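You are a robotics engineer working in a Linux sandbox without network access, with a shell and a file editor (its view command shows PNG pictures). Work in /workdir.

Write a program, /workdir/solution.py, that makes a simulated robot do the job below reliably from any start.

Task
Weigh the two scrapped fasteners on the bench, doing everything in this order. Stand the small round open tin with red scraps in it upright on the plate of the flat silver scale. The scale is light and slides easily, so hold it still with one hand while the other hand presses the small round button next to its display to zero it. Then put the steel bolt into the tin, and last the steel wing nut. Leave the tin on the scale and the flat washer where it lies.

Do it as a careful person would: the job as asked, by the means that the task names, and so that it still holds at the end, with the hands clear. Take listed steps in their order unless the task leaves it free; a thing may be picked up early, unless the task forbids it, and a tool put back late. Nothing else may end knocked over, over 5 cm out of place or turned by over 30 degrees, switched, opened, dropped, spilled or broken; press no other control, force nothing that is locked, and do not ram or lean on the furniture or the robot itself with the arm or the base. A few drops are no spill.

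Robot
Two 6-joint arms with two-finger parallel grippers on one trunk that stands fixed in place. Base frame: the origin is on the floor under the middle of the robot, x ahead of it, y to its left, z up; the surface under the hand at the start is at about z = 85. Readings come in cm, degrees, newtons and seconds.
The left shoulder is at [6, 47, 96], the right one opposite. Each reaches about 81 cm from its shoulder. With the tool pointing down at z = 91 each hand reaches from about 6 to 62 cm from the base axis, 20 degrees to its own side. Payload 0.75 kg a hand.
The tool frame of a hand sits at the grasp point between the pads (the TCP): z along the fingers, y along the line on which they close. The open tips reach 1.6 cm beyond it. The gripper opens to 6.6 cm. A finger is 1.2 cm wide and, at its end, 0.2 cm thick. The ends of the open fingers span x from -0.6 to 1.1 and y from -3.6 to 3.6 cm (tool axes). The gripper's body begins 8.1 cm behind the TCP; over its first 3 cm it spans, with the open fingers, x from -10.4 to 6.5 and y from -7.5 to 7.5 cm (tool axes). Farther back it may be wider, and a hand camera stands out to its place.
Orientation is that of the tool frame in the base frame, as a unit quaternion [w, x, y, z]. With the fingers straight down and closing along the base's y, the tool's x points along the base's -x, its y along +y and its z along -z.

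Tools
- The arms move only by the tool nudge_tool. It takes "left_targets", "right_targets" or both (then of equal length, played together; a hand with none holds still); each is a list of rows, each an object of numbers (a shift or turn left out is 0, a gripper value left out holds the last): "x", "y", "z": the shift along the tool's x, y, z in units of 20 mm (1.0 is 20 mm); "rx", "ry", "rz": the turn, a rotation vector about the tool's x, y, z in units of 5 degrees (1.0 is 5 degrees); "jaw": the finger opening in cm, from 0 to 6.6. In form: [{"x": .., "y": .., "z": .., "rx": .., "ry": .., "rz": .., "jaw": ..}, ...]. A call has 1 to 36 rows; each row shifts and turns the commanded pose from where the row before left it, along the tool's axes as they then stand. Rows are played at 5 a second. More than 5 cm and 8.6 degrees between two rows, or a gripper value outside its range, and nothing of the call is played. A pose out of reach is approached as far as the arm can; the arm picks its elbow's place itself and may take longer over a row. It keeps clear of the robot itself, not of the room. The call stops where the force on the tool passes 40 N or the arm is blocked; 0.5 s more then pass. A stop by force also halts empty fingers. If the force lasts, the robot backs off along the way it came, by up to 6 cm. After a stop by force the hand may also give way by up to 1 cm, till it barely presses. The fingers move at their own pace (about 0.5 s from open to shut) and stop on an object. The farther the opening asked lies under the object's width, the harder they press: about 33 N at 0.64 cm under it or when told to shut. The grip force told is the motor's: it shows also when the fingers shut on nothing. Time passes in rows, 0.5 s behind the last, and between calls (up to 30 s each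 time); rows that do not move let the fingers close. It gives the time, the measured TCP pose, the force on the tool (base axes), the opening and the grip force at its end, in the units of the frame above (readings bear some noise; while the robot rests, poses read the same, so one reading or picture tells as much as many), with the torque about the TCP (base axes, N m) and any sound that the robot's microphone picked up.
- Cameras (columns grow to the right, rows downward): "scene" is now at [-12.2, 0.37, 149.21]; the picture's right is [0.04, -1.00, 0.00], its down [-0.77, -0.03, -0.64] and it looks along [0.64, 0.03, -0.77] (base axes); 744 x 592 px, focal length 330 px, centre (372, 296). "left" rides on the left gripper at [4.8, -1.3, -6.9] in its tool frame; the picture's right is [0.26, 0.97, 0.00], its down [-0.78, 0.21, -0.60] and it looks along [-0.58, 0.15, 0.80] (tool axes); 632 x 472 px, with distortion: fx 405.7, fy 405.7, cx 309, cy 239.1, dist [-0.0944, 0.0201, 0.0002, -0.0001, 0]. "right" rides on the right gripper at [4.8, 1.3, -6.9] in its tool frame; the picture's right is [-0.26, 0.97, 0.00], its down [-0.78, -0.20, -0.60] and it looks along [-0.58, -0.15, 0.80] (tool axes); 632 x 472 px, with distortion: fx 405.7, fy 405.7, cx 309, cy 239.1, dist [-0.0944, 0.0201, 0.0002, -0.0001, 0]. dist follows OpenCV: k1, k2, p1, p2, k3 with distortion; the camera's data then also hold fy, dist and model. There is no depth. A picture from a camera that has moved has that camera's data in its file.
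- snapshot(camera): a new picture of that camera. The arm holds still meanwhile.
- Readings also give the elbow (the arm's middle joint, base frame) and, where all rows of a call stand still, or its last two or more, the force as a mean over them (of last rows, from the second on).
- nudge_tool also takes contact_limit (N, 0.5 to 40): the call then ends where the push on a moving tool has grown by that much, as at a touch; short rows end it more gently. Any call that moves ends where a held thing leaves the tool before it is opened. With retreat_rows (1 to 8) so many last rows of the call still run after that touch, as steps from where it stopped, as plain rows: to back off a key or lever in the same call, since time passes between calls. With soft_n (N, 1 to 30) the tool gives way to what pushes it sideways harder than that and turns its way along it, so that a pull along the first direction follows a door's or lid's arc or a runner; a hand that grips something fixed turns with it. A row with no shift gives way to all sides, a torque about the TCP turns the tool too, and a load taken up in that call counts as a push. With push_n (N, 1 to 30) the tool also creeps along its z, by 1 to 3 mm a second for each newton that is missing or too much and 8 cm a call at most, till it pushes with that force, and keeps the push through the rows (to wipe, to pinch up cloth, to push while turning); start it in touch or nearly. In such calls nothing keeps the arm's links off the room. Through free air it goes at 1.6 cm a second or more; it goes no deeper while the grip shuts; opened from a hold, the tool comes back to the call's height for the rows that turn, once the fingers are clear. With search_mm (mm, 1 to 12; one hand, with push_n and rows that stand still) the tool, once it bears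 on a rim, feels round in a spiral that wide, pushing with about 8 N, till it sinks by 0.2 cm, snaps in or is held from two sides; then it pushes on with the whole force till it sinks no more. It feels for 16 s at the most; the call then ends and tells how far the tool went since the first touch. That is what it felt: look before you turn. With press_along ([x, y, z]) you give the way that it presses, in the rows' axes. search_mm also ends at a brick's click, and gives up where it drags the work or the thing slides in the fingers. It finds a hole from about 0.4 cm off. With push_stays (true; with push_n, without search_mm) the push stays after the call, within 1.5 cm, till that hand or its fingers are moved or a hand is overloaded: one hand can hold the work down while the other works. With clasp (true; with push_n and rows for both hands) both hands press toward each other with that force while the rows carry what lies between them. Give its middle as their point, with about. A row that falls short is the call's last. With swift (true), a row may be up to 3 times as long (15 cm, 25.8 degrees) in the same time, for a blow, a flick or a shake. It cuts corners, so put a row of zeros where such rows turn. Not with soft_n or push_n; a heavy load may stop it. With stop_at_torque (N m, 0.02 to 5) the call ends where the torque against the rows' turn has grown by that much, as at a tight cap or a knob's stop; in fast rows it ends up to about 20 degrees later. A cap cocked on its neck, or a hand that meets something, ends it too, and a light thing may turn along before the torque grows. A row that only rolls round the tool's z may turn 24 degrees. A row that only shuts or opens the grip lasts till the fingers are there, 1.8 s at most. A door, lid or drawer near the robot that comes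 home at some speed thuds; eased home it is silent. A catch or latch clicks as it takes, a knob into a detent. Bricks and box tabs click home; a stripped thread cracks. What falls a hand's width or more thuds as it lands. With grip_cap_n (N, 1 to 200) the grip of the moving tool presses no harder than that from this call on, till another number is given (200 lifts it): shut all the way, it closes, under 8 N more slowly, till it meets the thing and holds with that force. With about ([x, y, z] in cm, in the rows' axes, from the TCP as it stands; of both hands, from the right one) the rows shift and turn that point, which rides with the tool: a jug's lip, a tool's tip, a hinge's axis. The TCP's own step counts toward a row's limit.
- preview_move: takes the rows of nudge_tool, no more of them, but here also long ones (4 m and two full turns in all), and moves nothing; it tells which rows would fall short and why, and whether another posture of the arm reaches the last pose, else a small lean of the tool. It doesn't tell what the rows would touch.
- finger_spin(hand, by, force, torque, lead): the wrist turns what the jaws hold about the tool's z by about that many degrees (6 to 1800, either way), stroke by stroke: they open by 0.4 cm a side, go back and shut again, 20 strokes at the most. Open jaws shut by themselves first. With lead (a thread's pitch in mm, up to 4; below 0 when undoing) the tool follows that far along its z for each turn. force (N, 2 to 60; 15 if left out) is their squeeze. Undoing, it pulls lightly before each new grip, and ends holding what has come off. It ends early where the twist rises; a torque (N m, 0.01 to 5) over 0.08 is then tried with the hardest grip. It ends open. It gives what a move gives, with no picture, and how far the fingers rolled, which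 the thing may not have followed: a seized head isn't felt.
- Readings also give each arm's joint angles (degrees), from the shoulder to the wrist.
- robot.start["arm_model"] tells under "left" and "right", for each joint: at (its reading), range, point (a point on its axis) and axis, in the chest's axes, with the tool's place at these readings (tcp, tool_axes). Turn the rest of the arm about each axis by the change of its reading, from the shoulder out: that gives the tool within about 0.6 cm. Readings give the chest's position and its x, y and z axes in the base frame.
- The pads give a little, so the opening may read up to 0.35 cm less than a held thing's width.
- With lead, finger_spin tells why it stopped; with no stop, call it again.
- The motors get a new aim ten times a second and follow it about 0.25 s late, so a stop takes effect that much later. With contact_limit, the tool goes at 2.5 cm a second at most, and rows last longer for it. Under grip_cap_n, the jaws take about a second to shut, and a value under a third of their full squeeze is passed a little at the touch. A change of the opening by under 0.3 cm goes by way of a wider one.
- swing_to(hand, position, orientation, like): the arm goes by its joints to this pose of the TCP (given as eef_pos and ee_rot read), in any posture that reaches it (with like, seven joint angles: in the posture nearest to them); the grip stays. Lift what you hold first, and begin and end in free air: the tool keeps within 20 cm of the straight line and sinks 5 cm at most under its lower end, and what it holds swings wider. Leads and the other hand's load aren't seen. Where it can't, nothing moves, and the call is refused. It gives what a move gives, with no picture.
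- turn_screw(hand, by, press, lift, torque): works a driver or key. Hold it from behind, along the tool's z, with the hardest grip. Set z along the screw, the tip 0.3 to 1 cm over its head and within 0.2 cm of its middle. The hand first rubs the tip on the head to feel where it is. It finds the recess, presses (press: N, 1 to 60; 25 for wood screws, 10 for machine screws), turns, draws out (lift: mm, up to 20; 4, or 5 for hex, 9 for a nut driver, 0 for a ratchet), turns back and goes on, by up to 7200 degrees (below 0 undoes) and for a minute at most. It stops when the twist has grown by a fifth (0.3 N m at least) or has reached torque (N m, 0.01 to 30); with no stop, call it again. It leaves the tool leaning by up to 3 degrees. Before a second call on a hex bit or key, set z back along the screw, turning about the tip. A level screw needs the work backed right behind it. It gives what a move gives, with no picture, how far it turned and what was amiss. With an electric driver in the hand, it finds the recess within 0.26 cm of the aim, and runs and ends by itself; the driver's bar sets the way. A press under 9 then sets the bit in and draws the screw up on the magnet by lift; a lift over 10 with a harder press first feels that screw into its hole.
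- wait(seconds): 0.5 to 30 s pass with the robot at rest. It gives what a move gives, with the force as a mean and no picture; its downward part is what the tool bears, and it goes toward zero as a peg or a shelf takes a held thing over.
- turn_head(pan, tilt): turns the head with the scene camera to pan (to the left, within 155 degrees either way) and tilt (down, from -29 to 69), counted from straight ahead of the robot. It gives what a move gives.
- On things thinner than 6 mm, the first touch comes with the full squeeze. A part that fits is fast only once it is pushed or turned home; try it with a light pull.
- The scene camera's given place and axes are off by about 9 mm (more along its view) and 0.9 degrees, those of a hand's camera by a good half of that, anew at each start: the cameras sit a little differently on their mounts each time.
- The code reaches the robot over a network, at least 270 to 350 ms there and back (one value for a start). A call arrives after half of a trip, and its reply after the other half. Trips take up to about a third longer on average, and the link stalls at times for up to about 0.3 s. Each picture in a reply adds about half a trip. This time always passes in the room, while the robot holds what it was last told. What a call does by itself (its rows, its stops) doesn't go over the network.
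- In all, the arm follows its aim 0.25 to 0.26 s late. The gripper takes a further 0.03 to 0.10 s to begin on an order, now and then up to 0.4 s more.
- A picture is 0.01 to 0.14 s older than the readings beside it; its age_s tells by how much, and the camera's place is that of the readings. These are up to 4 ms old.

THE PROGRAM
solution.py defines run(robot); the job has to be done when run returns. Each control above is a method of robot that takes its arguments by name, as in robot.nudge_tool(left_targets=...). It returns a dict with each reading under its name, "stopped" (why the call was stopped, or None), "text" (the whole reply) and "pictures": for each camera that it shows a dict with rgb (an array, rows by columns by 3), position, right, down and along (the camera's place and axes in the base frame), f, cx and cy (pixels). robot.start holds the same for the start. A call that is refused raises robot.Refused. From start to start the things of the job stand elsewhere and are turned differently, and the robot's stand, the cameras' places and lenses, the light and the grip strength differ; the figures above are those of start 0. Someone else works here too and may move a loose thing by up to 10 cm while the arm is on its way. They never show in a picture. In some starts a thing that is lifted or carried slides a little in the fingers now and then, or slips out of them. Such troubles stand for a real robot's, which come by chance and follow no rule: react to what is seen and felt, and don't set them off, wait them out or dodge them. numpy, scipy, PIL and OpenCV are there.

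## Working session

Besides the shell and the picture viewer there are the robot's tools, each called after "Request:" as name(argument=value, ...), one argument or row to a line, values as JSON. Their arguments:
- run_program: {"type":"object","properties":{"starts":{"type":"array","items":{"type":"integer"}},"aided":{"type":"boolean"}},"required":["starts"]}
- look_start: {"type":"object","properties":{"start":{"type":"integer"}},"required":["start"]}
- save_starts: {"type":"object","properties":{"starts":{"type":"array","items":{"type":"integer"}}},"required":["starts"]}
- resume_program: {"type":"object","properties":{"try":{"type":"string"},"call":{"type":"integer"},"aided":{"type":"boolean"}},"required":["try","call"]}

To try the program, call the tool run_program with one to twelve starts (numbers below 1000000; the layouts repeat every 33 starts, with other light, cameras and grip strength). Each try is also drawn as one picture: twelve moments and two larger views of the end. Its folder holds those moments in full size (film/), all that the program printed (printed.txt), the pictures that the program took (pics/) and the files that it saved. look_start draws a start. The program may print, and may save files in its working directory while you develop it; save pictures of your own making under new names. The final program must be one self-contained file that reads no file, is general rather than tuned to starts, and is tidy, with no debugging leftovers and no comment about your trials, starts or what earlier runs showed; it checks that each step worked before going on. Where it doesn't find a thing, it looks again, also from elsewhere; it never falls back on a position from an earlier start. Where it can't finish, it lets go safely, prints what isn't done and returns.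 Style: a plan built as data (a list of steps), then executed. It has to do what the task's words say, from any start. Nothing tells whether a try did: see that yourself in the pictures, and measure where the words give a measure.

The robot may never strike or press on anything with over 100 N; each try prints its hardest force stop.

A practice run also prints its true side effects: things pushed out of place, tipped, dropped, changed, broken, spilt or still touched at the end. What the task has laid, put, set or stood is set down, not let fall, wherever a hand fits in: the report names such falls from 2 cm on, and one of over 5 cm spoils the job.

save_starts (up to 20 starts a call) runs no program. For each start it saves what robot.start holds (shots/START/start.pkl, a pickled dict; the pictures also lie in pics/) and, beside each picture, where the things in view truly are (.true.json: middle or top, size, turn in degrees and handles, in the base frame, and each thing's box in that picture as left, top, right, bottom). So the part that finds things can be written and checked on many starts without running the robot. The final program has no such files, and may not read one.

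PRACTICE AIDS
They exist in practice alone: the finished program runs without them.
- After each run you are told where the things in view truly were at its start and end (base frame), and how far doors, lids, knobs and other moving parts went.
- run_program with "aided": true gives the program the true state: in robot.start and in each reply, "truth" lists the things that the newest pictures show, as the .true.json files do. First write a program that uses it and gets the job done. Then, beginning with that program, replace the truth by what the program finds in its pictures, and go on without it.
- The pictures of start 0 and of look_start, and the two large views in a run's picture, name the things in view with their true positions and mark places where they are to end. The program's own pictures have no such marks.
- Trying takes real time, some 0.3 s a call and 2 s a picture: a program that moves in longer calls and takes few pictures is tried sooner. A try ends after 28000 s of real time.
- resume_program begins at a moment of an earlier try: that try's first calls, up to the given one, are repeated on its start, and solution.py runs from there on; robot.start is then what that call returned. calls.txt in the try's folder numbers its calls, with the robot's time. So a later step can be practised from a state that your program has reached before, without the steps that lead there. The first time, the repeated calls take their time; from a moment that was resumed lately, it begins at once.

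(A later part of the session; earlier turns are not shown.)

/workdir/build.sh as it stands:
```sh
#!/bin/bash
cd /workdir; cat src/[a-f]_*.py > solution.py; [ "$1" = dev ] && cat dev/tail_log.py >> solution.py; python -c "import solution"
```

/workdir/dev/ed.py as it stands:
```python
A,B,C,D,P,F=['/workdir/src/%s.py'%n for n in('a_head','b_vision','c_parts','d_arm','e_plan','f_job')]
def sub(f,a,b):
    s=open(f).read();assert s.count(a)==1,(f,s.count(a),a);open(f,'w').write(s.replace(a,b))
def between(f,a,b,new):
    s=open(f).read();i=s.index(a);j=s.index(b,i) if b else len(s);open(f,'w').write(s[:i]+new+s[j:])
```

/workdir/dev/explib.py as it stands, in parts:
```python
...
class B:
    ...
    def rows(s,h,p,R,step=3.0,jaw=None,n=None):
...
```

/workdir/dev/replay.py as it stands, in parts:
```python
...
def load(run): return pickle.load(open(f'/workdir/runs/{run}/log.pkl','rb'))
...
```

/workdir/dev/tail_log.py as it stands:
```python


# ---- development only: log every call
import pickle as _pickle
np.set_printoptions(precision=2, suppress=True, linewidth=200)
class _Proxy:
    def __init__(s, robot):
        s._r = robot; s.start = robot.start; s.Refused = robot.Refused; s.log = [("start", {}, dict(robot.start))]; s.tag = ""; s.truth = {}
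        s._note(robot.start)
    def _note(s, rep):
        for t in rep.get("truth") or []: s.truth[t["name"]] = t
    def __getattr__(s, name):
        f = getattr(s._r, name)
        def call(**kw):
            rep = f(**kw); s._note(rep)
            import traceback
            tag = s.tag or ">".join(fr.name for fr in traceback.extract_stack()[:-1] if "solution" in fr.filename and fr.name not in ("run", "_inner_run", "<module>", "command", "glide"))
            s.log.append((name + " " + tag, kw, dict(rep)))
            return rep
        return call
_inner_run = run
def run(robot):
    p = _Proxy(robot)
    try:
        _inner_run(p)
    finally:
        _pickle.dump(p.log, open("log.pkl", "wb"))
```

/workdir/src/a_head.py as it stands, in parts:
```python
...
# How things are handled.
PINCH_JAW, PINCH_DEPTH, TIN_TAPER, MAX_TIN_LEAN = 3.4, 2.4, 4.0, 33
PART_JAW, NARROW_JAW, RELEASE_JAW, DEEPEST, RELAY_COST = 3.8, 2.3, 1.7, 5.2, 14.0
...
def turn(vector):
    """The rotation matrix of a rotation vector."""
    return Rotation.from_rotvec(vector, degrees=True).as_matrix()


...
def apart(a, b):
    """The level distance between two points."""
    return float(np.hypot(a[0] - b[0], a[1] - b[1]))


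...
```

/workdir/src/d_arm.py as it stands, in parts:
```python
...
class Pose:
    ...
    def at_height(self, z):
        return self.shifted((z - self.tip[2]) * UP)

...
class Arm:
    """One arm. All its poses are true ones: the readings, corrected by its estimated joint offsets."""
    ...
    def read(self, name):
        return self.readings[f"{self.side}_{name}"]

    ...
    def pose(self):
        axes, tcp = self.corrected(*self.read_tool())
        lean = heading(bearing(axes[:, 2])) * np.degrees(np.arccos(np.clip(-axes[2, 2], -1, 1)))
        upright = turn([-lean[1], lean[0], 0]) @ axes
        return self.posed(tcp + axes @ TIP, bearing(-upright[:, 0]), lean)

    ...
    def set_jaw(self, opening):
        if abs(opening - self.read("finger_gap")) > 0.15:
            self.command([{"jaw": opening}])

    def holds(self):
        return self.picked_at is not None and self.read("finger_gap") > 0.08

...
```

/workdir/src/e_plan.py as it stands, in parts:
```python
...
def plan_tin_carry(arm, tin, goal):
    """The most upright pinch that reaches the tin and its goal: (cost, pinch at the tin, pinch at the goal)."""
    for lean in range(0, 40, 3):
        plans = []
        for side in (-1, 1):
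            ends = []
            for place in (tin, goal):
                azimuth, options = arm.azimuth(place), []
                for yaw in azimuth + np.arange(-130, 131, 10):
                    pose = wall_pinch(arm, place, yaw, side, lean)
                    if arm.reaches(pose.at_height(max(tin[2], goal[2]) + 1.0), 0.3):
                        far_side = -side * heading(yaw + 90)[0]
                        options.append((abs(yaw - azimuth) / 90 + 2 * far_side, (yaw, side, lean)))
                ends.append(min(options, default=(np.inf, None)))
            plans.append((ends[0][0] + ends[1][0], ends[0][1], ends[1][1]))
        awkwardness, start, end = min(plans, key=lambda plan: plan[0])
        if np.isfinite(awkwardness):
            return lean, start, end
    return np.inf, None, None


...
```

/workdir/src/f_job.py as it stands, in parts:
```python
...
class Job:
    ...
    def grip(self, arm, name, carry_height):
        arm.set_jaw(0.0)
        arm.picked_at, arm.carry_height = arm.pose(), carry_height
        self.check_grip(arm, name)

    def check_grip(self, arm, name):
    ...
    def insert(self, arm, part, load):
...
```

```bash
cd /workdir && python dev/audit.py runs/014_* | cut -c1-620; python - <<'E'
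import pickle
L=pickle.load(open('/workdir/runs/014_start193/log.pkl','rb'))
last=None
for k,(tag,kw,r) in enumerate(L):
    c=[(t['name'][-4:],t['centre'],t.get('tilt')) for t in r.get('truth') or [] if 'cap' in t['name'] or (t['name'] in('bolt','wing nut') and k>100)]
    if c and k>80 and c!=last: print(k,c)
    last=c or last
print([t for t in L[0][2]['truth'] if 'cap' in t['name']])
E
```

```text
start191 19:gripl 0.27 z89.4 L10 | 31:down z91.2 L11 | 65:click | 98:gripr 0.84 z85.0 L1 | 111:in z90.1 L25 | 134:gripr 1.17 z85.0 L4 | 147:in z90.3 L25 | 147:g nut->[49.3  1.2 88.5] | END olt:IN nut:IN
start193 17:gripl 0.34 z89.5 L1 | 28:down z91.8 L2 | 66:click | 99:gripr 0.83 z85.0 L1 | 102:GAP 0.00 z99.1 | 102:bolt->[ 42.8 -18.2  85.9] | 103:STOP[travel>move stopped in row 1 (right hand): the held thing left the tool; the commanded pose is now the] | 121:gripr 0.83 z84.9 L1 | 139:in z89.4 L19 | 165:gripr 1.17 z85.2 L9 | 178:in z89.2 L21 | END olt:IN nut:IN
start194 19:gripl 0.32 z89.6 L9 | 30:down z91.5 L9 | 69:click | 101:gripr 0.84 z85.0 L3 | 115:in z89.9 L22 | 139:gripr 1.15 z85.0 L3 | 151:in z89.0 L19 | 151:g nut->[47.4 -0.5 89.4] | END olt:IN nut:IN
start195 20:gripl 0.36 z89.2 L4 | 31:down z90.7 L2 | 67:click | 103:gripr 0.83 z85.0 L2 | 113:down z85.1 L3 | 134:gripl 0.83 z85.2 L2 | 138:STOP[travel>move 40N] | 150:in z88.5 L2 | 175:gripr 1.16 z85.1 L6 | 188:down z85.2 L6 | 214:gripl 1.16 z85.2 L4 | 230:in z88.6 L4 | END olt:IN nut:IN
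start196 18:gripl 0.50 z89.2 L32 | 21:GAP 0.22 z94.3 | 29:down z91.5 L32 | 30:p tin->[49.3 -4.1 90.3] | 59:click | 89:gripr 0.84 z85.0 L2 | 102:in z88.9 L13 | 120:g nut->[ 52.1 -31.1  86. ] | 133:gripr 1.18 z85.1 L2 | 147:in z89.2 L13 | 147:g nut->[50.  -4.5 88.9] | 152:STOP[travel>move 40N] | END olt:IN nut:IN
start197 18:gripl 0.37 z89.2 L15 | 27:down z91.3 L16 | 58:click | 91:STOP[grip>set_jaw 40N] | 91:gripr 2.07 z85.0 L2 | 92:GAP 1.04 z97.8 | 95:GAP 6.59 z107.8 | 100:GAP 3.77 z96.6 | 111:gripr 0.85 z85.0 L2 | 124:in z88.4 L2 | 145:gripr 1.18 z85.0 L2 | 159:in z88.4 L2 | 159:bolt->[37.9 -9.8 87.8] | END olt:IN nut:IN
86 [(' cap', [46.7, 2.7, 88.5], 90)]
101 [('bolt', [37.0, -27.4, 88.9], 4), (' nut', [57.5, -16.8, 86.0], 0), (' cap', [46.7, 2.7, 88.5], 90)]
102 [('bolt', [42.8, -18.2, 85.9], 0), (' nut', [57.5, -16.8, 86.0], 0), (' cap', [46.7, 2.7, 88.5], 90)]
104 [('bolt', [42.8, -18.2, 85.9], 0), (' nut', [57.5, -16.8, 86.0], 0)]
107 [('bolt', [42.8, -18.2, 85.9], 0), (' nut', [57.5, -16.8, 86.0], 0), (' cap', [46.7, 2.7, 88.5], 90)]
121 [('bolt', [42.8, -18.2, 85.9], 1), (' nut', [57.5, -16.8, 86.0], 0), (' cap', [46.7, 2.7, 88.5], 90)]
122 [('bolt', [42.2, -18.7, 86.6], 3), (' nut', [57.5, -16.8, 86.0], 0), (' cap', [46.7, 2.7, 88.5], 90)]
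123 [('bolt', [42.8, -18.3, 88.9], 1), (' nut', [57.5, -16.8, 86.0], 0), (' cap', [46.7, 2.7, 88.5], 90)]
124 [('bolt', [42.7, -18.4, 100.0], 1), (' nut', [57.5, -16.8, 86.0], 0), (' cap', [46.7, 2.7, 88.5], 90)]
125 [('bolt', [43.6, -0.9, 102.3], 19), (' nut', [57.5, -16.8, 86.0], 0), (' cap', [46.7, 2.7, 88.5], 90)]
126 [('bolt', [43.5, 0.7, 99.8], 18), (' nut', [57.5, -16.8, 86.0], 0), (' cap', [46.7, 2.7, 88.5], 90)]
127 [('bolt', [43.7, 1.2, 97.1], 25), (' nut', [57.5, -16.8, 86.0], 0), (' cap', [46.7, 2.7, 88.5], 90)]
128 [('bolt', [43.7, 1.2, 97.1], 25), (' nut', [57.5, -16.8, 86.0], 0), (' cap', [46.7, 2.7, 88.5], 90), (' cap', [43.8, 5.1, 88.3], 90), (' cap', [45.3, 1.4, 87.8], 0)]
129 [('bolt', [43.3, 1.2, 95.8], 24), (' nut', [57.5, -16.8, 86.0], 0), (' cap', [46.7, 2.7, 88.5], 90), (' cap', [43.8, 5.1, 88.3], 90), (' cap', [45.3, 1.4, 87.8], 0)]
130 [('bolt', [43.2, 1.3, 95.7], 24), (' nut', [57.5, -16.8, 86.0], 0), (' cap', [46.7, 2.7, 88.5], 90), (' cap', [43.8, 5.1, 88.3], 90), (' cap', [45.3, 1.4, 87.8], 0)]
131 [('bolt', [43.2, 1.2, 96.5], 24), (' nut', [57.5, -16.8, 86.0], 0), (' cap', [46.7, 2.7, 88.5], 90), (' cap', [43.8, 5.1, 88.3], 90), (' cap', [45.3, 1.4, 87.8], 0)]
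132 [('bolt', [43.4, 1.7, 95.8], 25), (' nut', [57.5, -16.8, 86.0], 0), (' cap', [46.7, 2.7, 88.5], 90), (' cap', [43.8, 5.1, 88.3], 90), (' cap', [45.3, 1.4, 87.8], 0)]
133 [('bolt', [43.5, 1.8, 94.8], 25), (' nut', [57.5, -16.8, 86.0], 0), (' cap', [46.7, 2.7, 88.5], 90), (' cap', [43.8, 5.1, 88.3], 90), (' cap', [45.3, 1.4, 87.8], 0)]
134 [('bolt', [43.7, 1.9, 94.3], 25), (' nut', [57.5, -16.8, 86.0], 0), (' cap', [46.7, 2.7, 88.5], 90), (' cap', [43.8, 5.1, 88.3], 90), (' cap', [45.3, 1.4, 87.8], 0)]
135 [('bolt', [43.8, 2.1, 92.9], 25), (' nut', [57.5, -16.8, 86.0], 0), (' cap', [46.7, 2.7, 88.5], 90), (' cap', [43.8, 5.1, 88.3], 90), (' cap', [45.3, 1.4, 87.8], 0)]
136 [('bolt', [43.8, 2.1, 91.1], 24), (' nut', [57.5, -16.8, 86.0], 0), (' cap', [46.7, 2.7, 88.5], 90), (' cap', [43.8, 5.1, 88.3], 90), (' cap', [45.3, 1.4, 87.8], 0)]
137 [('bolt', [44.1, 2.5, 90.6], 25), (' nut', [57.5, -16.8, 86.0], 0), (' cap', [46.7, 2.7, 88.5], 90), (' cap', [43.8, 5.1, 88.3], 90), (' cap', [45.3, 1.4, 87.8], 0)]
138 [('bolt', [44.1, 2.5, 90.1], 25), (' nut', [57.5, -16.8, 86.0], 0), (' cap', [46.7, 2.7, 88.5], 90), (' cap', [43.8, 5.1, 88.3], 90), (' cap', [45.3, 1.4, 87.8], 0)]
139 [('bolt', [43.7, 3.4, 88.0], 60), (' nut', [57.5, -16.8, 86.0], 0), (' cap', [46.7, 2.7, 88.5], 90), (' cap', [43.5, 5.0, 88.3], 90), (' cap', [45.3, 1.4, 87.8], 0)]
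144 [('bolt', [43.7, 3.4, 88.0], 60), (' nut', [57.5, -16.8, 86.0], 0), (' cap', [43.5, 5.0, 88.3], 90), (' cap', [45.3, 1.4, 87.8], 0), (' cap', [46.7, 2.7, 88.5], 90)]
146 [('bolt', [43.7, 3.4, 88.0], 60), (' nut', [57.5, -16.8, 86.0], 0), (' cap', [45.3, 1.4, 87.8], 0), (' cap', [46.7, 2.7, 88.5], 90)]
147 [('bolt', [43.7, 3.4, 88.0], 60), (' nut', [57.5, -16.8, 86.0], 0)]
149 [(' nut', [57.5, -16.8, 86.0], 0)]
150 [(' nut', [57.5, -16.8, 86.0], 0), (' cap', [45.3, 1.4, 87.8], 0), (' cap', [46.7, 2.7, 88.5], 90)]
152 [(' nut', [57.5, -16.8, 86.0], 0), (' cap', [46.7, 2.7, 88.5], 90)]
165 [(' nut', [57.6, -16.8, 86.0], 5), (' cap', [46.7, 2.7, 88.5], 90)]
166 [(' nut', [56.9, -17.2, 86.6], 3), (' cap', [46.7, 2.7, 88.5], 90)]
167 [(' nut', [57.2, -17.1, 88.5], 5), (' cap', [46.7, 2.7, 88.5], 90)]
168 [(' nut', [54.9, -18.7, 99.7], 5), (' cap', [46.7, 2.7, 88.5], 90)]
169 [(' nut', [43.6, 0.4, 102.3], 17), (' cap', [46.7, 2.7, 88.5], 90)]
170 [(' nut', [43.4, 0.8, 100.2], 15), (' cap', [46.7, 2.7, 88.5], 90)]
171 [(' nut', [43.6, 1.5, 96.7], 15), (' cap', [46.7, 2.7, 88.5], 90)]
172 [('bolt', [43.7, 3.4, 88.0], 60), (' nut', [43.6, 1.5, 96.6], 15), (' cap', [46.7, 2.7, 88.5], 90), (' cap', [43.5, 5.0, 88.3], 90), (' cap', [45.3, 1.4, 87.8], 0)]
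173 [('bolt', [43.7, 3.4, 88.0], 60), (' nut', [44.2, 2.4, 96.1], 17), (' cap', [46.7, 2.7, 88.5], 90), (' cap', [43.5, 5.0, 88.3], 90), (' cap', [45.3, 1.4, 87.8], 0)]
174 [('bolt', [43.7, 3.4, 88.0], 60), (' nut', [44.4, 3.1, 94.8], 18), (' cap', [46.7, 2.7, 88.5], 90), (' cap', [43.5, 5.0, 88.3], 90), (' cap', [45.3, 1.4, 87.8], 0)]
175 [('bolt', [43.7, 3.4, 88.0], 60), (' nut', [44.4, 2.9, 93.3], 18), (' cap', [46.7, 2.7, 88.5], 90), (' cap', [43.5, 5.0, 88.3], 90), (' cap', [45.3, 1.4, 87.8], 0)]
176 [('bolt', [43.7, 3.4, 88.0], 60), (' nut', [44.5, 3.1, 91.8], 18), (' cap', [46.7, 2.7, 88.5], 90), (' cap', [43.5, 5.0, 88.3], 90), (' cap', [45.3, 1.4, 87.8], 0)]
177 [('bolt', [43.7, 3.4, 88.0], 60), (' nut', [44.6, 3.3, 90.1], 18), (' cap', [43.5, 5.0, 88.3], 90), (' cap', [46.7, 2.7, 88.5], 90), (' cap', [45.3, 1.4, 87.8], 0)]
178 [('bolt', [43.6, 3.5, 88.0], 60), (' nut', [45.5, 3.1, 88.3], 55), (' cap', [43.2, 5.1, 88.3], 90), (' cap', [46.8, 2.2, 88.6], 90), (' cap', [45.6, 0.7, 87.8], 0)]
179 [('bolt', [43.6, 3.5, 88.0], 60), (' nut', [45.5, 3.1, 88.3], 55), (' cap', [46.8, 2.2, 88.6], 90), (' cap', [43.2, 5.1, 88.3], 90), (' cap', [45.6, 0.7, 87.8], 0)]
183 [('bolt', [43.6, 3.5, 88.0], 60), (' nut', [45.5, 3.1, 88.3], 55), (' cap', [43.2, 5.1, 88.3], 90), (' cap', [45.6, 0.7, 87.8], 0), (' cap', [46.8, 2.2, 88.6], 90)]
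185 [(' nut', [45.5, 3.1, 88.3], 55), (' cap', [45.6, 0.7, 87.8], 0), (' cap', [46.8, 2.2, 88.6], 90)]
186 [(' nut', [45.5, 3.1, 88.3], 55)]
[{'name': 'used post cap', 'centre': [30.1, 34.9, 86.0], 'size': [2.2, 1.6, 1.2], 'yaw': -34.0, 'tilt': 0, 'foot_top_z': [85.4, 86.6]}, {'name': 'used post cap', 'centre': [31.7, 36.2, 86.0], 'size': [2.2, 1.6, 1.2], 'yaw': -34.0, 'tilt': 0, 'foot_top_z': [85.4, 86.6]}]
```

```bash
cd /workdir && cat > dev/tr.py <<'E'
"""Per-call trace with the truth of one thing: tr.py RUN lo hi name"""
import sys,pickle,numpy as np
from scipy.spatial.transform import Rotation as Rot
np.set_printoptions(precision=1,suppress=True,linewidth=200)
L=pickle.load(open(f'/workdir/runs/{sys.argv[1]}/log.pkl','rb'));t0=0
for k in range(int(sys.argv[2]),int(sys.argv[3])+1):
    tag,kw,r=L[k];h='left' if 'left_targets' in kw else 'right' if 'right_targets' in kw else None
    s='%d %s'%(k,'>'.join(tag.split(' ')[-1].split('>')[-2:]))
    if h:
        R=Rot.from_quat(np.roll(r[h+'_ee_rot'],-1)).as_matrix();tip=r[h+'_eef_pos']+R@[.2,0,1.6]
        s+=' %s%d %s F%s g%.2f'%(h[0],len(kw[h+'_targets']),tip,np.round(r[h+'_contact_force']).astype(int),r[h+'_finger_gap'])
    s+=' t%.1f'%r.get('time_s',0)+(' '+r['heard'] if r.get('heard') else '')+(' STOP' if r.get('stopped') else '')
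    for t in r.get('truth') or []:
        if any(n in t['name'] for n in sys.argv[4:]) and 'centre' in t: s+=' %s%s/%s'%(t['name'][-3:],np.array(t['centre']),t.get('tilt'))
    print(s)
E
python dev/tr.py 014_start193 17 32 tin cap; python dev/tr.py 014_start193 99 104 bolt;  python dev/tr.py 014_start197 84 95 bolt
```

```text
17 grip>set_jaw l1 [25.7 33.5 89.5] F[0 0 6] g0.34 t29.3 tin[30.1 34.6 88.5]/1 cap[28.3 33.4 86. ]/1 cap[29.8 34.8 86. ]/1 cap[31.4 36.1 86.1]/1
18 carry_tin>move l4 [25.6 33.8 93. ] F[  0  -1 -10] g0.36 t30.9 tin[30.1 35.  91.7]/1 cap[31.2 34.7 89.4]/10 cap[32.4 36.7 92.1]/63 cap[32.3 36.  90.4]/52
19 carry_tin>move l1 [25.8 33.5 94.2] F[ 3 -2 -8] g0.34 t32.1 tin[30.2 34.7 93. ]/1 cap[29.5 37.2 91. ]/90 cap[31.9 34.1 90.5]/1 cap[32.9 35.7 91.2]/90
20 carry_tin>move l10 [26.4 15.2 95.8] F[-7 12 -6] g0.31 t35.0 tin[30.8 15.  94.6]/3 cap[30.5 17.6 92.4]/89 cap[32.4 14.  92.1]/3 cap[33.6 15.5 92.8]/91
21 carry_tin>move l1 [25.8 15.2 94.7] F[ 1 -2  4] g0.31 t36.1 tin[30.1 15.  93.4]/1 cap[29.8 17.6 91.3]/89 cap[31.6 14.  90.9]/1 cap[32.9 15.5 91.6]/90
22 carry_tin>move l16 [39.2  3.7 92.4] F[-17  22  -7] g0.31 t40.2 tin[43.3  3.2 90.8]/1 cap[43.1  5.9 88.9]/90 cap[44.7  2.3 88.3]/1 cap[46.   3.6 89. ]/90
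23 carry_tin>move l5 [39.8  3.2 94.1] F[-19  24  -8] g0.31 t42.0 tin[43.9  2.6 92.6]/0 cap[43.7  5.3 90.6]/90 cap[45.3  1.6 90.1]/0 cap[46.7  3.  90.8]/90
24 carry_tin>scene_view t0.0 tin[43.9  2.6 92.6]/0 cap[43.7  5.3 90.6]/90 cap[45.3  1.6 90.1]/0 cap[46.7  3.  90.8]/90
25 land>lower l3 [39.8  3.1 92.5] F[ 7 -9  5] g0.31 t44.1 tin[43.9  2.5 91. ]/0 cap[43.8  5.1 89. ]/90 cap[45.3  1.4 88.5]/0 cap[46.7  2.8 89.2]/90
26 land>touch_down l6 [39.8  3.  91.8] F[-3  3  3] g0.31 t46.2 tin[43.9  2.4 90.3]/0 cap[43.8  5.1 88.3]/90 cap[45.3  1.4 87.8]/0 cap[46.7  2.7 88.5]/90
27 land>touch_down l6 [39.8  3.  91.8] F[-14  19  -5] g0.31 t48.3 tin[43.9  2.4 90.3]/0 cap[43.8  5.1 88.3]/90 cap[45.3  1.4 87.8]/0 cap[46.7  2.7 88.5]/90
28 let_go>set_jaw l1 [39.8  3.  91.8] F[ 3 -5  4] g3.41 t49.5 tin[43.9  2.4 90.3]/0 cap[43.8  5.1 88.3]/90 cap[45.3  1.4 87.8]/0 cap[46.7  2.7 88.5]/90
29 set_down>move l6 [39.7  3.1 95.8] F[-18  24  -9] g3.41 t51.6 tin[43.9  2.4 90.3]/0 cap[43.8  5.1 88.3]/90 cap[45.3  1.4 87.8]/0 cap[46.7  2.7 88.5]/90
30 travel>move l3 [39.3  3.8 97.7] F[-10  11  -9] g3.41 t53.0 tin[43.9  2.4 90.3]/0 cap[43.8  5.1 88.3]/90 cap[45.3  1.4 87.8]/0 cap[46.7  2.7 88.5]/90
31 travel>move l1 [39.4  3.8 98.2] F[-3  3 -8] g3.41 t54.0 tin[43.9  2.4 90.3]/0 cap[43.8  5.1 88.3]/90 cap[46.7  2.7 88.5]/90 cap[45.3  1.4 87.8]/0
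32 travel>move l16 [ 36.4  13.8 100.8] F[ 14 -15   6] g3.41 t58.1 tin[43.9  2.4 90.3]/0 cap[43.8  5.1 88.3]/90 cap[46.7  2.7 88.5]/90 cap[45.3  1.4 87.8]/0
99 grip>set_jaw r1 [ 37.1 -26.7  85. ] F[-3  0  9] g0.83 t171.5 olt[ 37.  -27.2  85.9]/4
100 pick_up>move r3 [ 36.6 -27.2  86.3] F[  0  -1 -10] g0.83 t172.9 olt[ 36.5 -27.7  87.2]/5
101 pick_up>move r2 [ 37.2 -26.8  88. ] F[  1   0 -10] g0.83 t174.2 olt[ 37.  -27.4  88.9]/4
102 travel>move r6 [ 37.1 -26.9  99.1] F[ 1  1 -8] g0.00 t176.7 olt[ 42.8 -18.2  85.9]/0
103 travel>move r16 [ 37.2 -26.7  99.4] F[4 4 4] g0.00 t177.9 STOP olt[ 42.8 -18.2  85.9]/0
104 travel>move r10 [ 25.3 -49.7 106.9] F[ 7 -1  0] g0.00 t180.8 olt[ 42.8 -18.2  85.9]/0
84 sight_part>look t0.0 olt[ 32.1 -34.3  85.9]/0
85 land>move r2 [ 32.5 -34.7  87. ] F[3 1 8] g3.77 t147.9 olt[ 32.1 -34.3  85.9]/0
86 land>move r1 [ 32.3 -34.6  86.7] F[5 2 5] g3.77 t148.9 olt[ 32.1 -34.3  85.9]/0
87 land>lower r2 [ 32.3 -34.4  85.8] F[3 2 8] g3.77 t150.1 olt[ 32.1 -34.3  85.9]/0
88 land>lower r1 [ 32.3 -34.6  85.4] F[3 0 7] g3.77 t151.2 olt[ 32.1 -34.3  85.9]/0
89 land>touch_down r6 [ 32.3 -34.6  85. ] F[ 4  1 14] g3.77 t153.2 olt[ 32.1 -34.3  85.9]/0
90 land>touch_down r6 [ 32.3 -34.6  85. ] F[ 4  2 14] g3.77 t155.2 olt[ 32.1 -34.3  85.9]/0
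91 grip>set_jaw r1 [ 32.3 -34.8  85. ] F[-3  0 -1] g2.07 t156.3 STOP olt[ 32.1 -34.6  85.9]/0
92 travel>move r5 [ 31.9 -34.7  97.8] F[ 0 -1 -9] g1.04 t158.1 olt[ 31.9 -34.7  85.9]/0
93 travel>move r1 [ 32.4 -34.8  98.9] F[ 0  1 -9] g1.04 t159.1 olt[ 31.9 -34.7  85.9]/0
94 travel>move r7 [ 25.2 -50.2 107.6] F[ 0  0 -9] g1.04 t161.3 olt[ 31.9 -34.7  85.9]/0
95 park>set_jaw r1 [ 25.2 -50.3 107.8] F[ 0  1 -6] g6.59 t162.7 olt[ 31.9 -34.7  85.9]/0
```

```bash
cd /workdir && cat > dev/t_caps.py <<'E'
import sys,pickle,numpy as np
from scipy.spatial.transform import Rotation as Rot
np.set_printoptions(precision=1,suppress=True,linewidth=200)
for run in sys.argv[1:]:
    L=pickle.load(open(run+'/log.pkl','rb'));prev=None;out=[];pg=None;held=False;tilt=0
    if len(L[0])!=3: continue
    for k,(tag,kw,r) in enumerate(L):
        T=r.get('truth') or [];tin=[t for t in T if t['name']=='scrap tin'];caps=[t for t in T if 'cap' in t['name']]
        h='left' if 'left_targets' in kw else 'right' if 'right_targets' in kw else None
        if 'carry_tin>grip' in tag: held=True;pg=None
        if 'let_go' in tag: held=False
        if not tin: continue
        t=tin[0];c=np.array(t['centre'])
        if held and h:
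            R=Rot.from_quat(np.roll(r[h+'_ee_rot'],-1)).as_matrix();g=(c-r[h+'_eef_pos'])@R
            if pg is not None and np.linalg.norm(g-pg)>.6 and 'grip' not in last: out.append(f'{k}:slide{g-pg}')
            pg=g;last=tag
        if caps:
            rel=np.array([Rot.from_euler('z',-t['yaw'],degrees=True).apply(np.array(x['centre'])-c) for x in caps]);tl=max(x['tilt'] for x in caps)
            if prev is not None:
                d=max(np.linalg.norm((prev-x)[:,:2],axis=1).min() for x in rel)
                if d>.8 and len(rel)<=len(prev) and len(prev)==3: out.append(f"{k}:{tag.split('>')[-2]} {d:.1f}")
            if len(caps)==3: prev=rel
            if tl>tilt+20: out.append(f"{k}:{tag.split('>')[-2]} tilt{tl}");tilt=tl
    if out: print(run[5:],' | '.join(out))
E
python dev/t_caps.py runs/00[5-9]_* runs/01*_* | cut -c1-260; python dev/tr.py 014_start196 18 31 tin
```

```text
009_start78 372:travel 0.8 | 374:nudge_tool recover tilt21 | 380:let_go 1.3
009_start93 156:let_go 1.8
010_start116 180:sight_tin 0.9
010_start124 120:let_go tilt27 | 214:let_go 1.0
010_start81 23:carry_tin 0.8 | 25:slide[ 0.8 -0.2  0.6] | 27:slide[-0.6  0.2 -0.7] | 102:sight_tin 1.1 | 113:let_go 2.4
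011_start137 194:let_go 0.9
011_start139 154:insert 0.8
011_start143 22:slide[-0.2  0.6 -0.2]
011_start148 21:slide[0.2 0.6 0.1] | 111:let_go 0.9 | 112:insert 0.9 | 113:insert 0.9 | 114:insert 0.9 | 115:insert 0.9 | 116:travel 0.9 | 190:insert 1.6 | 191:insert 1.6 | 192:insert 1.6 | 193:insert 1.6 | 194:travel 1.6 | 195:sight_scale 1.6
011_start154 20:slide[-0.6 -0.3  0.1]
012_start143 21:slide[0.1 0.7 0. ] | 191:let_go 1.0
012_start154 20:slide[-0.6 -0.3  0.1]
012_start165 101:let_go 1.0
012_start167 113:let_go 0.8
013_start171 141:let_go 2.2 | 177:let_go 1.0
013_start183 21:slide[0.4 0.1 0.6]
014_start193 18:carry_tin 1.5 | 18:carry_tin tilt63 | 19:carry_tin 3.1 | 19:carry_tin tilt90 | 20:slide[-0.7 -0.4  0.1]
014_start194 115:let_go 2.4
18 grip>set_jaw l1 [28.5 21.4 89.2] F[1 1 5] g0.50 t33.1 tin[32.4 24.  88.7]/3
19 carry_tin>move l4 [28.2 21.6 92.3] F[  2   0 -12] g0.50 t34.8 tin[31.9 23.9 91.8]/1
20 carry_tin>move l2 [28.5 21.4 93.8] F[  1   0 -12] g0.50 t36.0 tin[32.1 23.7 93.3]/3
21 carry_tin>move l9 [28.2  4.3 94.3] F[-7 13 -3] g0.22 t38.7 tin[32.1  6.  91.4]/3
22 carry_tin>move l16 [45.3 -8.1 93.9] F[-21  28  -7] g0.22 t42.8 tin[49.3 -6.4 91.2]/4
23 carry_tin>scene_view t0.0 tin[49.3 -6.4 91.2]/4
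24 land>move l2 [46.5 -7.2 93.7] F[ 4 -7  5] g0.22 t44.6 tin[50.4 -5.4 91. ]/3
25 land>lower l3 [46.5 -7.5 93.1] F[ 16 -24  14] g0.22 t46.0 tin[50.5 -5.5 90.4]/2
26 land>lower l2 [46.4 -7.4 93. ] F[ 17 -25  18] g0.22 t47.3 tin[50.5 -5.4 90.5]/3
27 land>touch_down l6 [46.4 -7.2 93. ] F[ 14 -20  18] g0.22 t49.3 tin[50.4 -5.2 90.4]/2
28 land>touch_down l6 [46.4 -6.9 93. ] F[  6 -11  14] g0.22 t51.3 tin[50.4 -4.9 90.4]/1
29 let_go>set_jaw l1 [46.5 -6.6 91.5] F[ 4 -4  5] g3.42 t52.5 tin[50.3 -4.9 90.3]/0
30 set_down>move l5 [45.4 -4.8 92. ] F[ 19 -24   0] g3.42 t54.4 tin[49.3 -4.1 90.3]/0
31 set_down>move l2 [45.4 -4.6 94.8] F[ 11 -14  -3] g3.42 t55.7 tin[49.3 -4.1 90.3]/0Traceback (most recent call last):
  File "/workdir/dev/t_caps.py", line 22, in <module>
    if d>.8 and len(rel)<=len(prev) and len(prev)==3: out.append(f"{k}:{tag.split('>')[-2]} {d:.1f}")
                                                                        ~~~~~~~~~~~~~~^^^^
IndexError: list index out of range
```

```bash
cd /workdir && python - <<'E'
import pickle
L=pickle.load(open('runs/014_start193/log.pkl','rb'))
for k in (18,19): print([{a:round(b,2) for a,b in r.items()} for r in L[k][1]['left_targets']])
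print(L[17][2]['left_grasp_force'],L[17][2]['text'][-400:])
E
sed -n 15,20p runs/014_start193/calls.txt | cut -c1-150
cat > solution.py <<'E'
def show(r):
    print('%.1f'%r['time_s'],[round(float(x),1) for x in r['left_eef_pos']],r['left_finger_gap'],[(t['centre'],t['tilt']) for t in r['truth'] if 'tin' in t['name'] or 'cap' in t['name']],r.get('heard') or '')
def run(robot):
    for i in range(8):
        show(robot.nudge_tool(left_targets=[{'z':-0.15}]*2))
E
```

```text
[{'x': -0.0, 'y': 0.04, 'z': -0.58, 'rx': 0.0, 'ry': 0.0, 'rz': 0.0}, {'x': -0.0, 'y': 0.04, 'z': -0.58, 'rx': 0.0, 'ry': 0.0, 'rz': 0.0}, {'x': -0.0, 'y': 0.04, 'z': -0.58, 'rx': 0.0, 'ry': 0.0, 'rz': 0.0}, {'x': -0.0, 'y': 0.04, 'z': -0.58, 'rx': 0.0, 'ry': 0.0, 'rz': 0.0}]
[{'x': -0.15, 'y': -0.02, 'z': -0.56, 'rx': -0.19, 'ry': -0.33, 'rz': 0.14}]
33.0  [3.82, -0.22, 0.61]
right_moment: [-0.08, -0.07, -0.02]
right_finger_gap: 6.6
right_grasp_force: 0.0
right_joint angles: [-10.9, -30.4, 0.0, 111.7, 1.0, 99.4, -10.5]
right_elbow: [-3.89, -45.1, 124.9]
left joints allow a turn about the tool's z of: [130.0, -210.0]
chest position: [0.0, -0.01, 96.01]
chest axes: [[1.0, 0.0, 0.0], [0.0, 1.0, 0.0001], [0.0, -0.0001, 1.0]]
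head pan, tilt: [0.1, 55.0]
15 26.8 s nudge_tool
16 28.1 s nudge_tool
17 29.3 s nudge_tool
18 30.9 s nudge_tool
19 32.1 s nudge_tool
20 35.0 s nudge_tool
```

Request:
resume_program(
  try="014_start193",
  call=17,
  aided=true,
)

```text
start 193: the program ran to its end; ended at 39 s after 8 calls; force stops 0; side effects: post cap tipped; scrap tin is still touched; picture: runs/015_start193/film.png
truly, at the start (base frame, cm): scrap tin middle [30.1, 34.9, 88.5], turned -34.0 degrees; check scale pan top [45.1, 3.5, 86.8], turned -109.0 degrees; check scale middle [43.4, 4.1, 85.9], turned -109.0 degrees; check scale tare button middle [33.5, 1.8, 86.9], slid to -0.0 (shut 0.0, open 0.2); bolt middle [37.1, -27.3, 85.9], turned 60.0 degrees; wing nut middle [57.5, -16.8, 86.0], turned 109.0 degrees; washer middle [32.0, 23.9, 85.1], turned -90.0 degrees; used post cap middle [30.1, 34.9, 86.0], turned -34.0 degrees; used post cap middle [31.7, 36.2, 86.0], turned -34.0 degrees; right bench drawer middle [42.9, 0.0, 71.9], slid to 0.0 (shut 0.0, open 38.0)
truly, at the end (base frame, cm): scrap tin middle [29.8, 35.0, 92.0], turned -38.0 degrees; check scale pan top [45.1, 3.5, 86.8], turned -109.0 degrees; check scale middle [43.4, 4.1, 85.9], turned -109.0 degrees; check scale tare button middle [33.5, 1.8, 86.9], slid to -0.0 (shut 0.0, open 0.2); bolt middle [37.1, -27.3, 85.9], turned 60.0 degrees; wing nut middle [57.5, -16.8, 86.0], turned 109.0 degrees; used post cap middle [32.4, 35.9, 90.9], turned -70.0 degrees; used post cap middle [32.0, 36.2, 89.5], turned -57.0 degrees; washer middle [32.0, 23.9, 85.1], turned -90.0 degrees; dark tray middle [66.5, 43.0, 87.5], turned -88.0 degrees; right bench drawer middle [42.9, 0.0, 71.9],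 slid to 0.0 (shut 0.0, open 38.0)
truly, parts that move: check scale tare button slides from 0 (shut) to 2 (open) mm: -0 at the start, -0 to -0 on the way, -0 at the end; right bench drawer slides from 0 (shut) to 380 (open) mm: 0 at the start, 0 to 0 on the way, 0 at the end
30.5 [25.6, 33.5, 91.1] 0.34 [([29.9, 34.8, 88.6], 1), ([29.6, 35.0, 86.0], 1), ([31.2, 36.3, 86.1], 1)] 
31.7 [25.4, 33.6, 91.3] 0.34 [([29.7, 34.9, 88.7], 1), ([29.4, 35.2, 86.2], 1), ([31.0, 36.5, 86.3], 1)] 
33.0 [25.4, 33.6, 91.9] 0.34 [([29.7, 34.9, 89.3], 2), ([29.4, 35.2, 86.8], 2), ([31.0, 36.5, 86.8], 2)] 
34.2 [25.4, 33.6, 92.5] 0.34 [([29.7, 35.0, 89.9], 2), ([29.4, 35.2, 87.4], 2), ([31.0, 36.6, 87.4], 2)] 
35.4 [25.4, 33.6, 93.1] 0.78 [([29.3, 34.9, 89.7], 11), ([28.6, 35.0, 87.2], 11), ([30.2, 36.3, 86.9], 11)] 
36.7 [25.4, 33.6, 93.7] 0.34 [([29.7, 35.0, 90.8], 1), ([32.4, 35.9, 89.7], 90), ([32.0, 36.2, 88.3], 1)] 
38.0 [25.4, 33.6, 94.2] 0.34 [([29.8, 35.0, 91.3], 1), ([32.4, 35.9, 90.2], 90), ([32.0, 36.2, 88.8], 1)] 
39.3 [25.4, 33.6, 94.8] 0.34 [([29.8, 35.0, 92.0], 1), ([32.4, 35.9, 90.9], 90), ([32.0, 36.2, 89.5], 1)]
```

```bash
cd /workdir && cat > solution.py <<'E'
CAP=12
def show(r):
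    print('%.1f'%r['time_s'],round(float(r['left_eef_pos'][2]),1),r['left_finger_gap'],r['left_grasp_force'],[(t['centre'],t['tilt']) for t in r['truth'] if 'tin' in t['name']],[t['tilt'] for t in r['truth'] if 'cap' in t['name']],r.get('heard') or '')
def run(robot):
    show(robot.nudge_tool(left_targets=[{'jaw':0}],grip_cap_n=CAP))
    show(robot.nudge_tool(left_targets=[{'z':-0.58,'y':.04}]*4))
    for i in range(3):
        show(robot.nudge_tool(left_targets=[{'z':-0.15}]*2))
E
```

```text
(no output)
```

Request:
resume_program(
  try="014_start193",
  call=16,
  aided=true,
)

```text
start 193: the program ran to its end; ended at 38 s after 5 calls; force stops 0; side effects: scrap tin is still touched; picture: runs/016_start193/film.png
truly, at the start (base frame, cm): scrap tin middle [30.1, 34.9, 88.5], turned -34.0 degrees; check scale pan top [45.1, 3.5, 86.8], turned -109.0 degrees; check scale middle [43.4, 4.1, 85.9], turned -109.0 degrees; check scale tare button middle [33.5, 1.8, 86.9], slid to -0.0 (shut 0.0, open 0.2); bolt middle [37.1, -27.3, 85.9], turned 60.0 degrees; wing nut middle [57.5, -16.8, 86.0], turned 109.0 degrees; washer middle [32.0, 23.9, 85.1], turned -90.0 degrees; used post cap middle [30.1, 34.9, 86.0], turned -34.0 degrees; used post cap middle [31.7, 36.2, 86.0], turned -34.0 degrees; right bench drawer middle [42.9, 0.0, 71.9], slid to 0.0 (shut 0.0, open 38.0)
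truly, at the end (base frame, cm): scrap tin middle [30.2, 35.1, 93.5], turned -37.0 degrees; check scale pan top [45.1, 3.5, 86.8], turned -109.0 degrees; check scale middle [43.4, 4.1, 85.9], turned -109.0 degrees; check scale tare button middle [33.5, 1.8, 86.9], slid to -0.0 (shut 0.0, open 0.2); bolt middle [37.1, -27.3, 85.9], turned 60.0 degrees; wing nut middle [57.5, -16.8, 86.0], turned 109.0 degrees; used post cap middle [31.7, 34.8, 91.0], turned -54.0 degrees; used post cap middle [32.5, 36.5, 90.9], turned -55.0 degrees; washer middle [32.0, 23.9, 85.1], turned -90.0 degrees; dark tray middle [66.5, 43.0, 87.5], turned -88.0 degrees; right bench drawer middle [42.9, 0.0, 71.9], slid to 0.0 (shut 0.0, open 38.0)
truly, parts that move: check scale tare button slides from 0 (shut) to 2 (open) mm: -0 at the start, -0 to -0 on the way, -0 at the end; right bench drawer slides from 0 (shut) to 380 (open) mm: 0 at the start, 0 to 0 on the way, 0 at the end
31.4 90.9 0.39 14.3 [([30.0, 34.6, 88.5], 0)] [0, 0] 
33.6 94.7 0.34 33.0 [([30.1, 35.1, 91.7], 0)] [0, 0] 
34.8 95.2 0.36 14.4 [([30.1, 35.1, 92.1], 1)] [1, 1] 
36.0 95.8 0.39 13.9 [([30.2, 35.1, 92.8], 1)] [1, 1] 
37.4 96.5 0.39 14.3 [([30.2, 35.1, 93.4], 1)] [1, 1]
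```

```bash
cd /workdir && cat > solution.py <<'E'
def show(r):
    print('%.1f'%r['time_s'],round(float(r['left_eef_pos'][2]),1),r['left_finger_gap'],[(t['centre'],t['tilt']) for t in r['truth'] if 'tin' in t['name']],[(t['centre'][:2],t['tilt']) for t in r['truth'] if 'cap' in t['name']],r.get('heard') or '')
def run(robot):
    robot.nudge_tool(left_targets=[{'z':0.3}]*2)
    show(robot.nudge_tool(left_targets=[{'jaw':0}]))
    robot.nudge_tool(left_targets=[{'z':-0.3}]*2)
    for i in range(7):
        show(robot.nudge_tool(left_targets=[{'z':-0.15}]*2))
E
```

```text
(no output)
```

Request:
resume_program(
  try="014_start193",
  call=16,
  aided=true,
)

```text
start 193: the program ran to its end; ended at 41 s after 10 calls; force stops 0; side effects: scrap tin is still touched; picture: runs/017_start193/film.png
truly, at the start (base frame, cm): scrap tin middle [30.1, 34.9, 88.5], turned -34.0 degrees; check scale pan top [45.1, 3.5, 86.8], turned -109.0 degrees; check scale middle [43.4, 4.1, 85.9], turned -109.0 degrees; check scale tare button middle [33.5, 1.8, 86.9], slid to -0.0 (shut 0.0, open 0.2); bolt middle [37.1, -27.3, 85.9], turned 60.0 degrees; wing nut middle [57.5, -16.8, 86.0], turned 109.0 degrees; washer middle [32.0, 23.9, 85.1], turned -90.0 degrees; used post cap middle [30.1, 34.9, 86.0], turned -34.0 degrees; used post cap middle [31.7, 36.2, 86.0], turned -34.0 degrees; right bench drawer middle [42.9, 0.0, 71.9], slid to 0.0 (shut 0.0, open 38.0)
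truly, at the end (base frame, cm): scrap tin middle [29.7, 34.9, 92.9], turned -39.0 degrees; check scale pan top [45.1, 3.5, 86.8], turned -109.0 degrees; check scale middle [43.4, 4.1, 85.9], turned -109.0 degrees; check scale tare button middle [33.5, 1.8, 86.9], slid to -0.0 (shut 0.0, open 0.2); bolt middle [37.1, -27.3, 85.9], turned 60.0 degrees; wing nut middle [57.5, -16.8, 86.0], turned 109.0 degrees; used post cap middle [27.8, 33.8, 90.4], turned -40.0 degrees; used post cap middle [29.6, 35.1, 90.4], turned -37.0 degrees; used post cap middle [31.2, 36.3, 90.4], turned -38.0 degrees; washer middle [32.0, 23.9, 85.1], turned -90.0 degrees; dark tray middle [66.5, 43.0, 87.5], turned -88.0 degrees; right bench drawer middle [42.9, 0.0, 71.9], slid to 0.0 (shut 0.0, open 38.0)
truly, parts that move: check scale tare button slides from 0 (shut) to 2 (open) mm: -0 at the start, -0 to -0 on the way, -0 at the end; right bench drawer slides from 0 (shut) to 380 (open) mm: 0 at the start, 0 to 0 on the way, 0 at the end
30.5 89.8 0.34 [([30.0, 34.4, 88.6], 1)] [([28.3, 33.3], 1), ([30.0, 34.5], 1), ([31.6, 35.8], 1)] 
33.0 90.6 0.34 [([29.6, 34.8, 89.3], 2)] [([27.8, 33.7], 2), ([29.6, 35.0], 2), ([31.2, 36.2], 2)] 
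34.2 91.3 0.34 [([29.7, 34.8, 90.0], 2)] [([27.8, 33.7], 2), ([29.6, 35.0], 2), ([31.2, 36.2], 2)] 
35.4 91.9 0.34 [([29.6, 34.8, 90.5], 2)] [([27.8, 33.7], 2), ([29.6, 35.0], 2), ([31.2, 36.3], 2)] 
36.7 92.5 0.34 [([29.6, 34.9, 91.1], 2)] [([27.8, 33.8], 2), ([29.5, 35.0], 2), ([31.1, 36.3], 2)] 
38.0 93.1 0.34 [([29.6, 34.9, 91.7], 2)] [([27.8, 33.8], 2), ([29.5, 35.1], 2), ([31.1, 36.3], 2)] 
39.3 93.7 0.34 [([29.7, 34.9, 92.3], 2)] [([27.8, 33.8], 2), ([29.6, 35.1], 2), ([31.2, 36.3], 2)] 
40.5 94.2 0.34 [([29.7, 34.9, 92.9], 2)] [([27.8, 33.8], 2), ([29.6, 35.1], 2), ([31.2, 36.3], 2)]
```

```bash
cd /workdir && python - <<'E'
import sys;sys.path.insert(0,'dev')
from ed import *
sub(A,"PINCH_JAW, PINCH_DEPTH, TIN_TAPER, MAX_TIN_LEAN = 3.4, 2.4, 4.0, 33","PINCH_JAW, PINCH_DEPTH, TIN_TAPER, MAX_TIN_LEAN = 3.4, 3.3, 4.0, 33")
sub(P,"pose.at_height(max(tin[2], goal[2]) + 1.0), 0.3)","pose.at_height(max(tin[2], goal[2])), 0.3)")
sub(F,'''        arm.set_jaw(0.0)
        arm.picked_at, arm.carry_height = arm.pose(), carry_height
''','''        arm.picked_at, arm.carry_height = arm.pose(), carry_height
        arm.set_jaw(0.0)
''')
E
cat > dev/tail_drop.py <<'E'

# ---- development only: let the carried fastener go once, somewhere on its way
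_cmd = Arm.command
_state = {"n": 0, "done": set(), "rng": None, "at": None}
def _command(self, rows, **options):
    import traceback
    fr = {f.f_code.co_name: f for f, _ in traceback.walk_stack(None)}
    if _state["rng"] is None: _state["rng"] = np.random.default_rng(int(self.robot.start["pictures"]["scene"]["f"] * 10))
    if "insert" in fr and "travel" in fr and self.holds():
        name = fr["insert"].f_locals["part"].name; tin = fr["insert"].f_locals["tin"]
        if name not in _state["done"]:
            if _state["at"] is None: _state["at"] = _state["rng"].uniform(3, 15)
            p = self.pose(); axes = p.axes; tip = p.tip
            for k, r in enumerate(rows):
                tip = tip + axes @ (2 * np.array([r["x"], r["y"], r["z"]])); axes = axes @ turn(5 * np.array([r["rx"], r["ry"], r["rz"]]))
                if apart(tip, tin) < _state["at"]:
                    _state["done"].add(name); _state["at"] = None
                    _cmd(self, rows[:k + 1] + [{}] * 2 + [{"jaw": self.read("finger_gap") + 0.7}, {}, {"jaw": 0}])
                    print("dropped", name, self.pose().tip)
                    return
    _cmd(self, rows, **options)
Arm.command = _command
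E
sed -i 's/\[ "$1" = dev \] \&\& cat dev\/tail_log.py >> solution.py;/[ -n "$1" ] \&\& cat dev\/tail_log.py >> solution.py; [ "$1" = drop ] \&\& cat dev\/tail_drop.py >> solution.py;/' build.sh; sed -i 's/"command", "glide")/"command", "glide", "_command")/' dev/tail_log.py; cat build.sh; ./build.sh drop; tail -3 solution.py
```

```text
#!/bin/bash
cd /workdir; cat src/[a-f]_*.py > solution.py; [ -n "$1" ] && cat dev/tail_log.py >> solution.py; [ "$1" = drop ] && cat dev/tail_drop.py >> solution.py; python -c "import solution"
                    return
    _cmd(self, rows, **options)
Arm.command = _command
```

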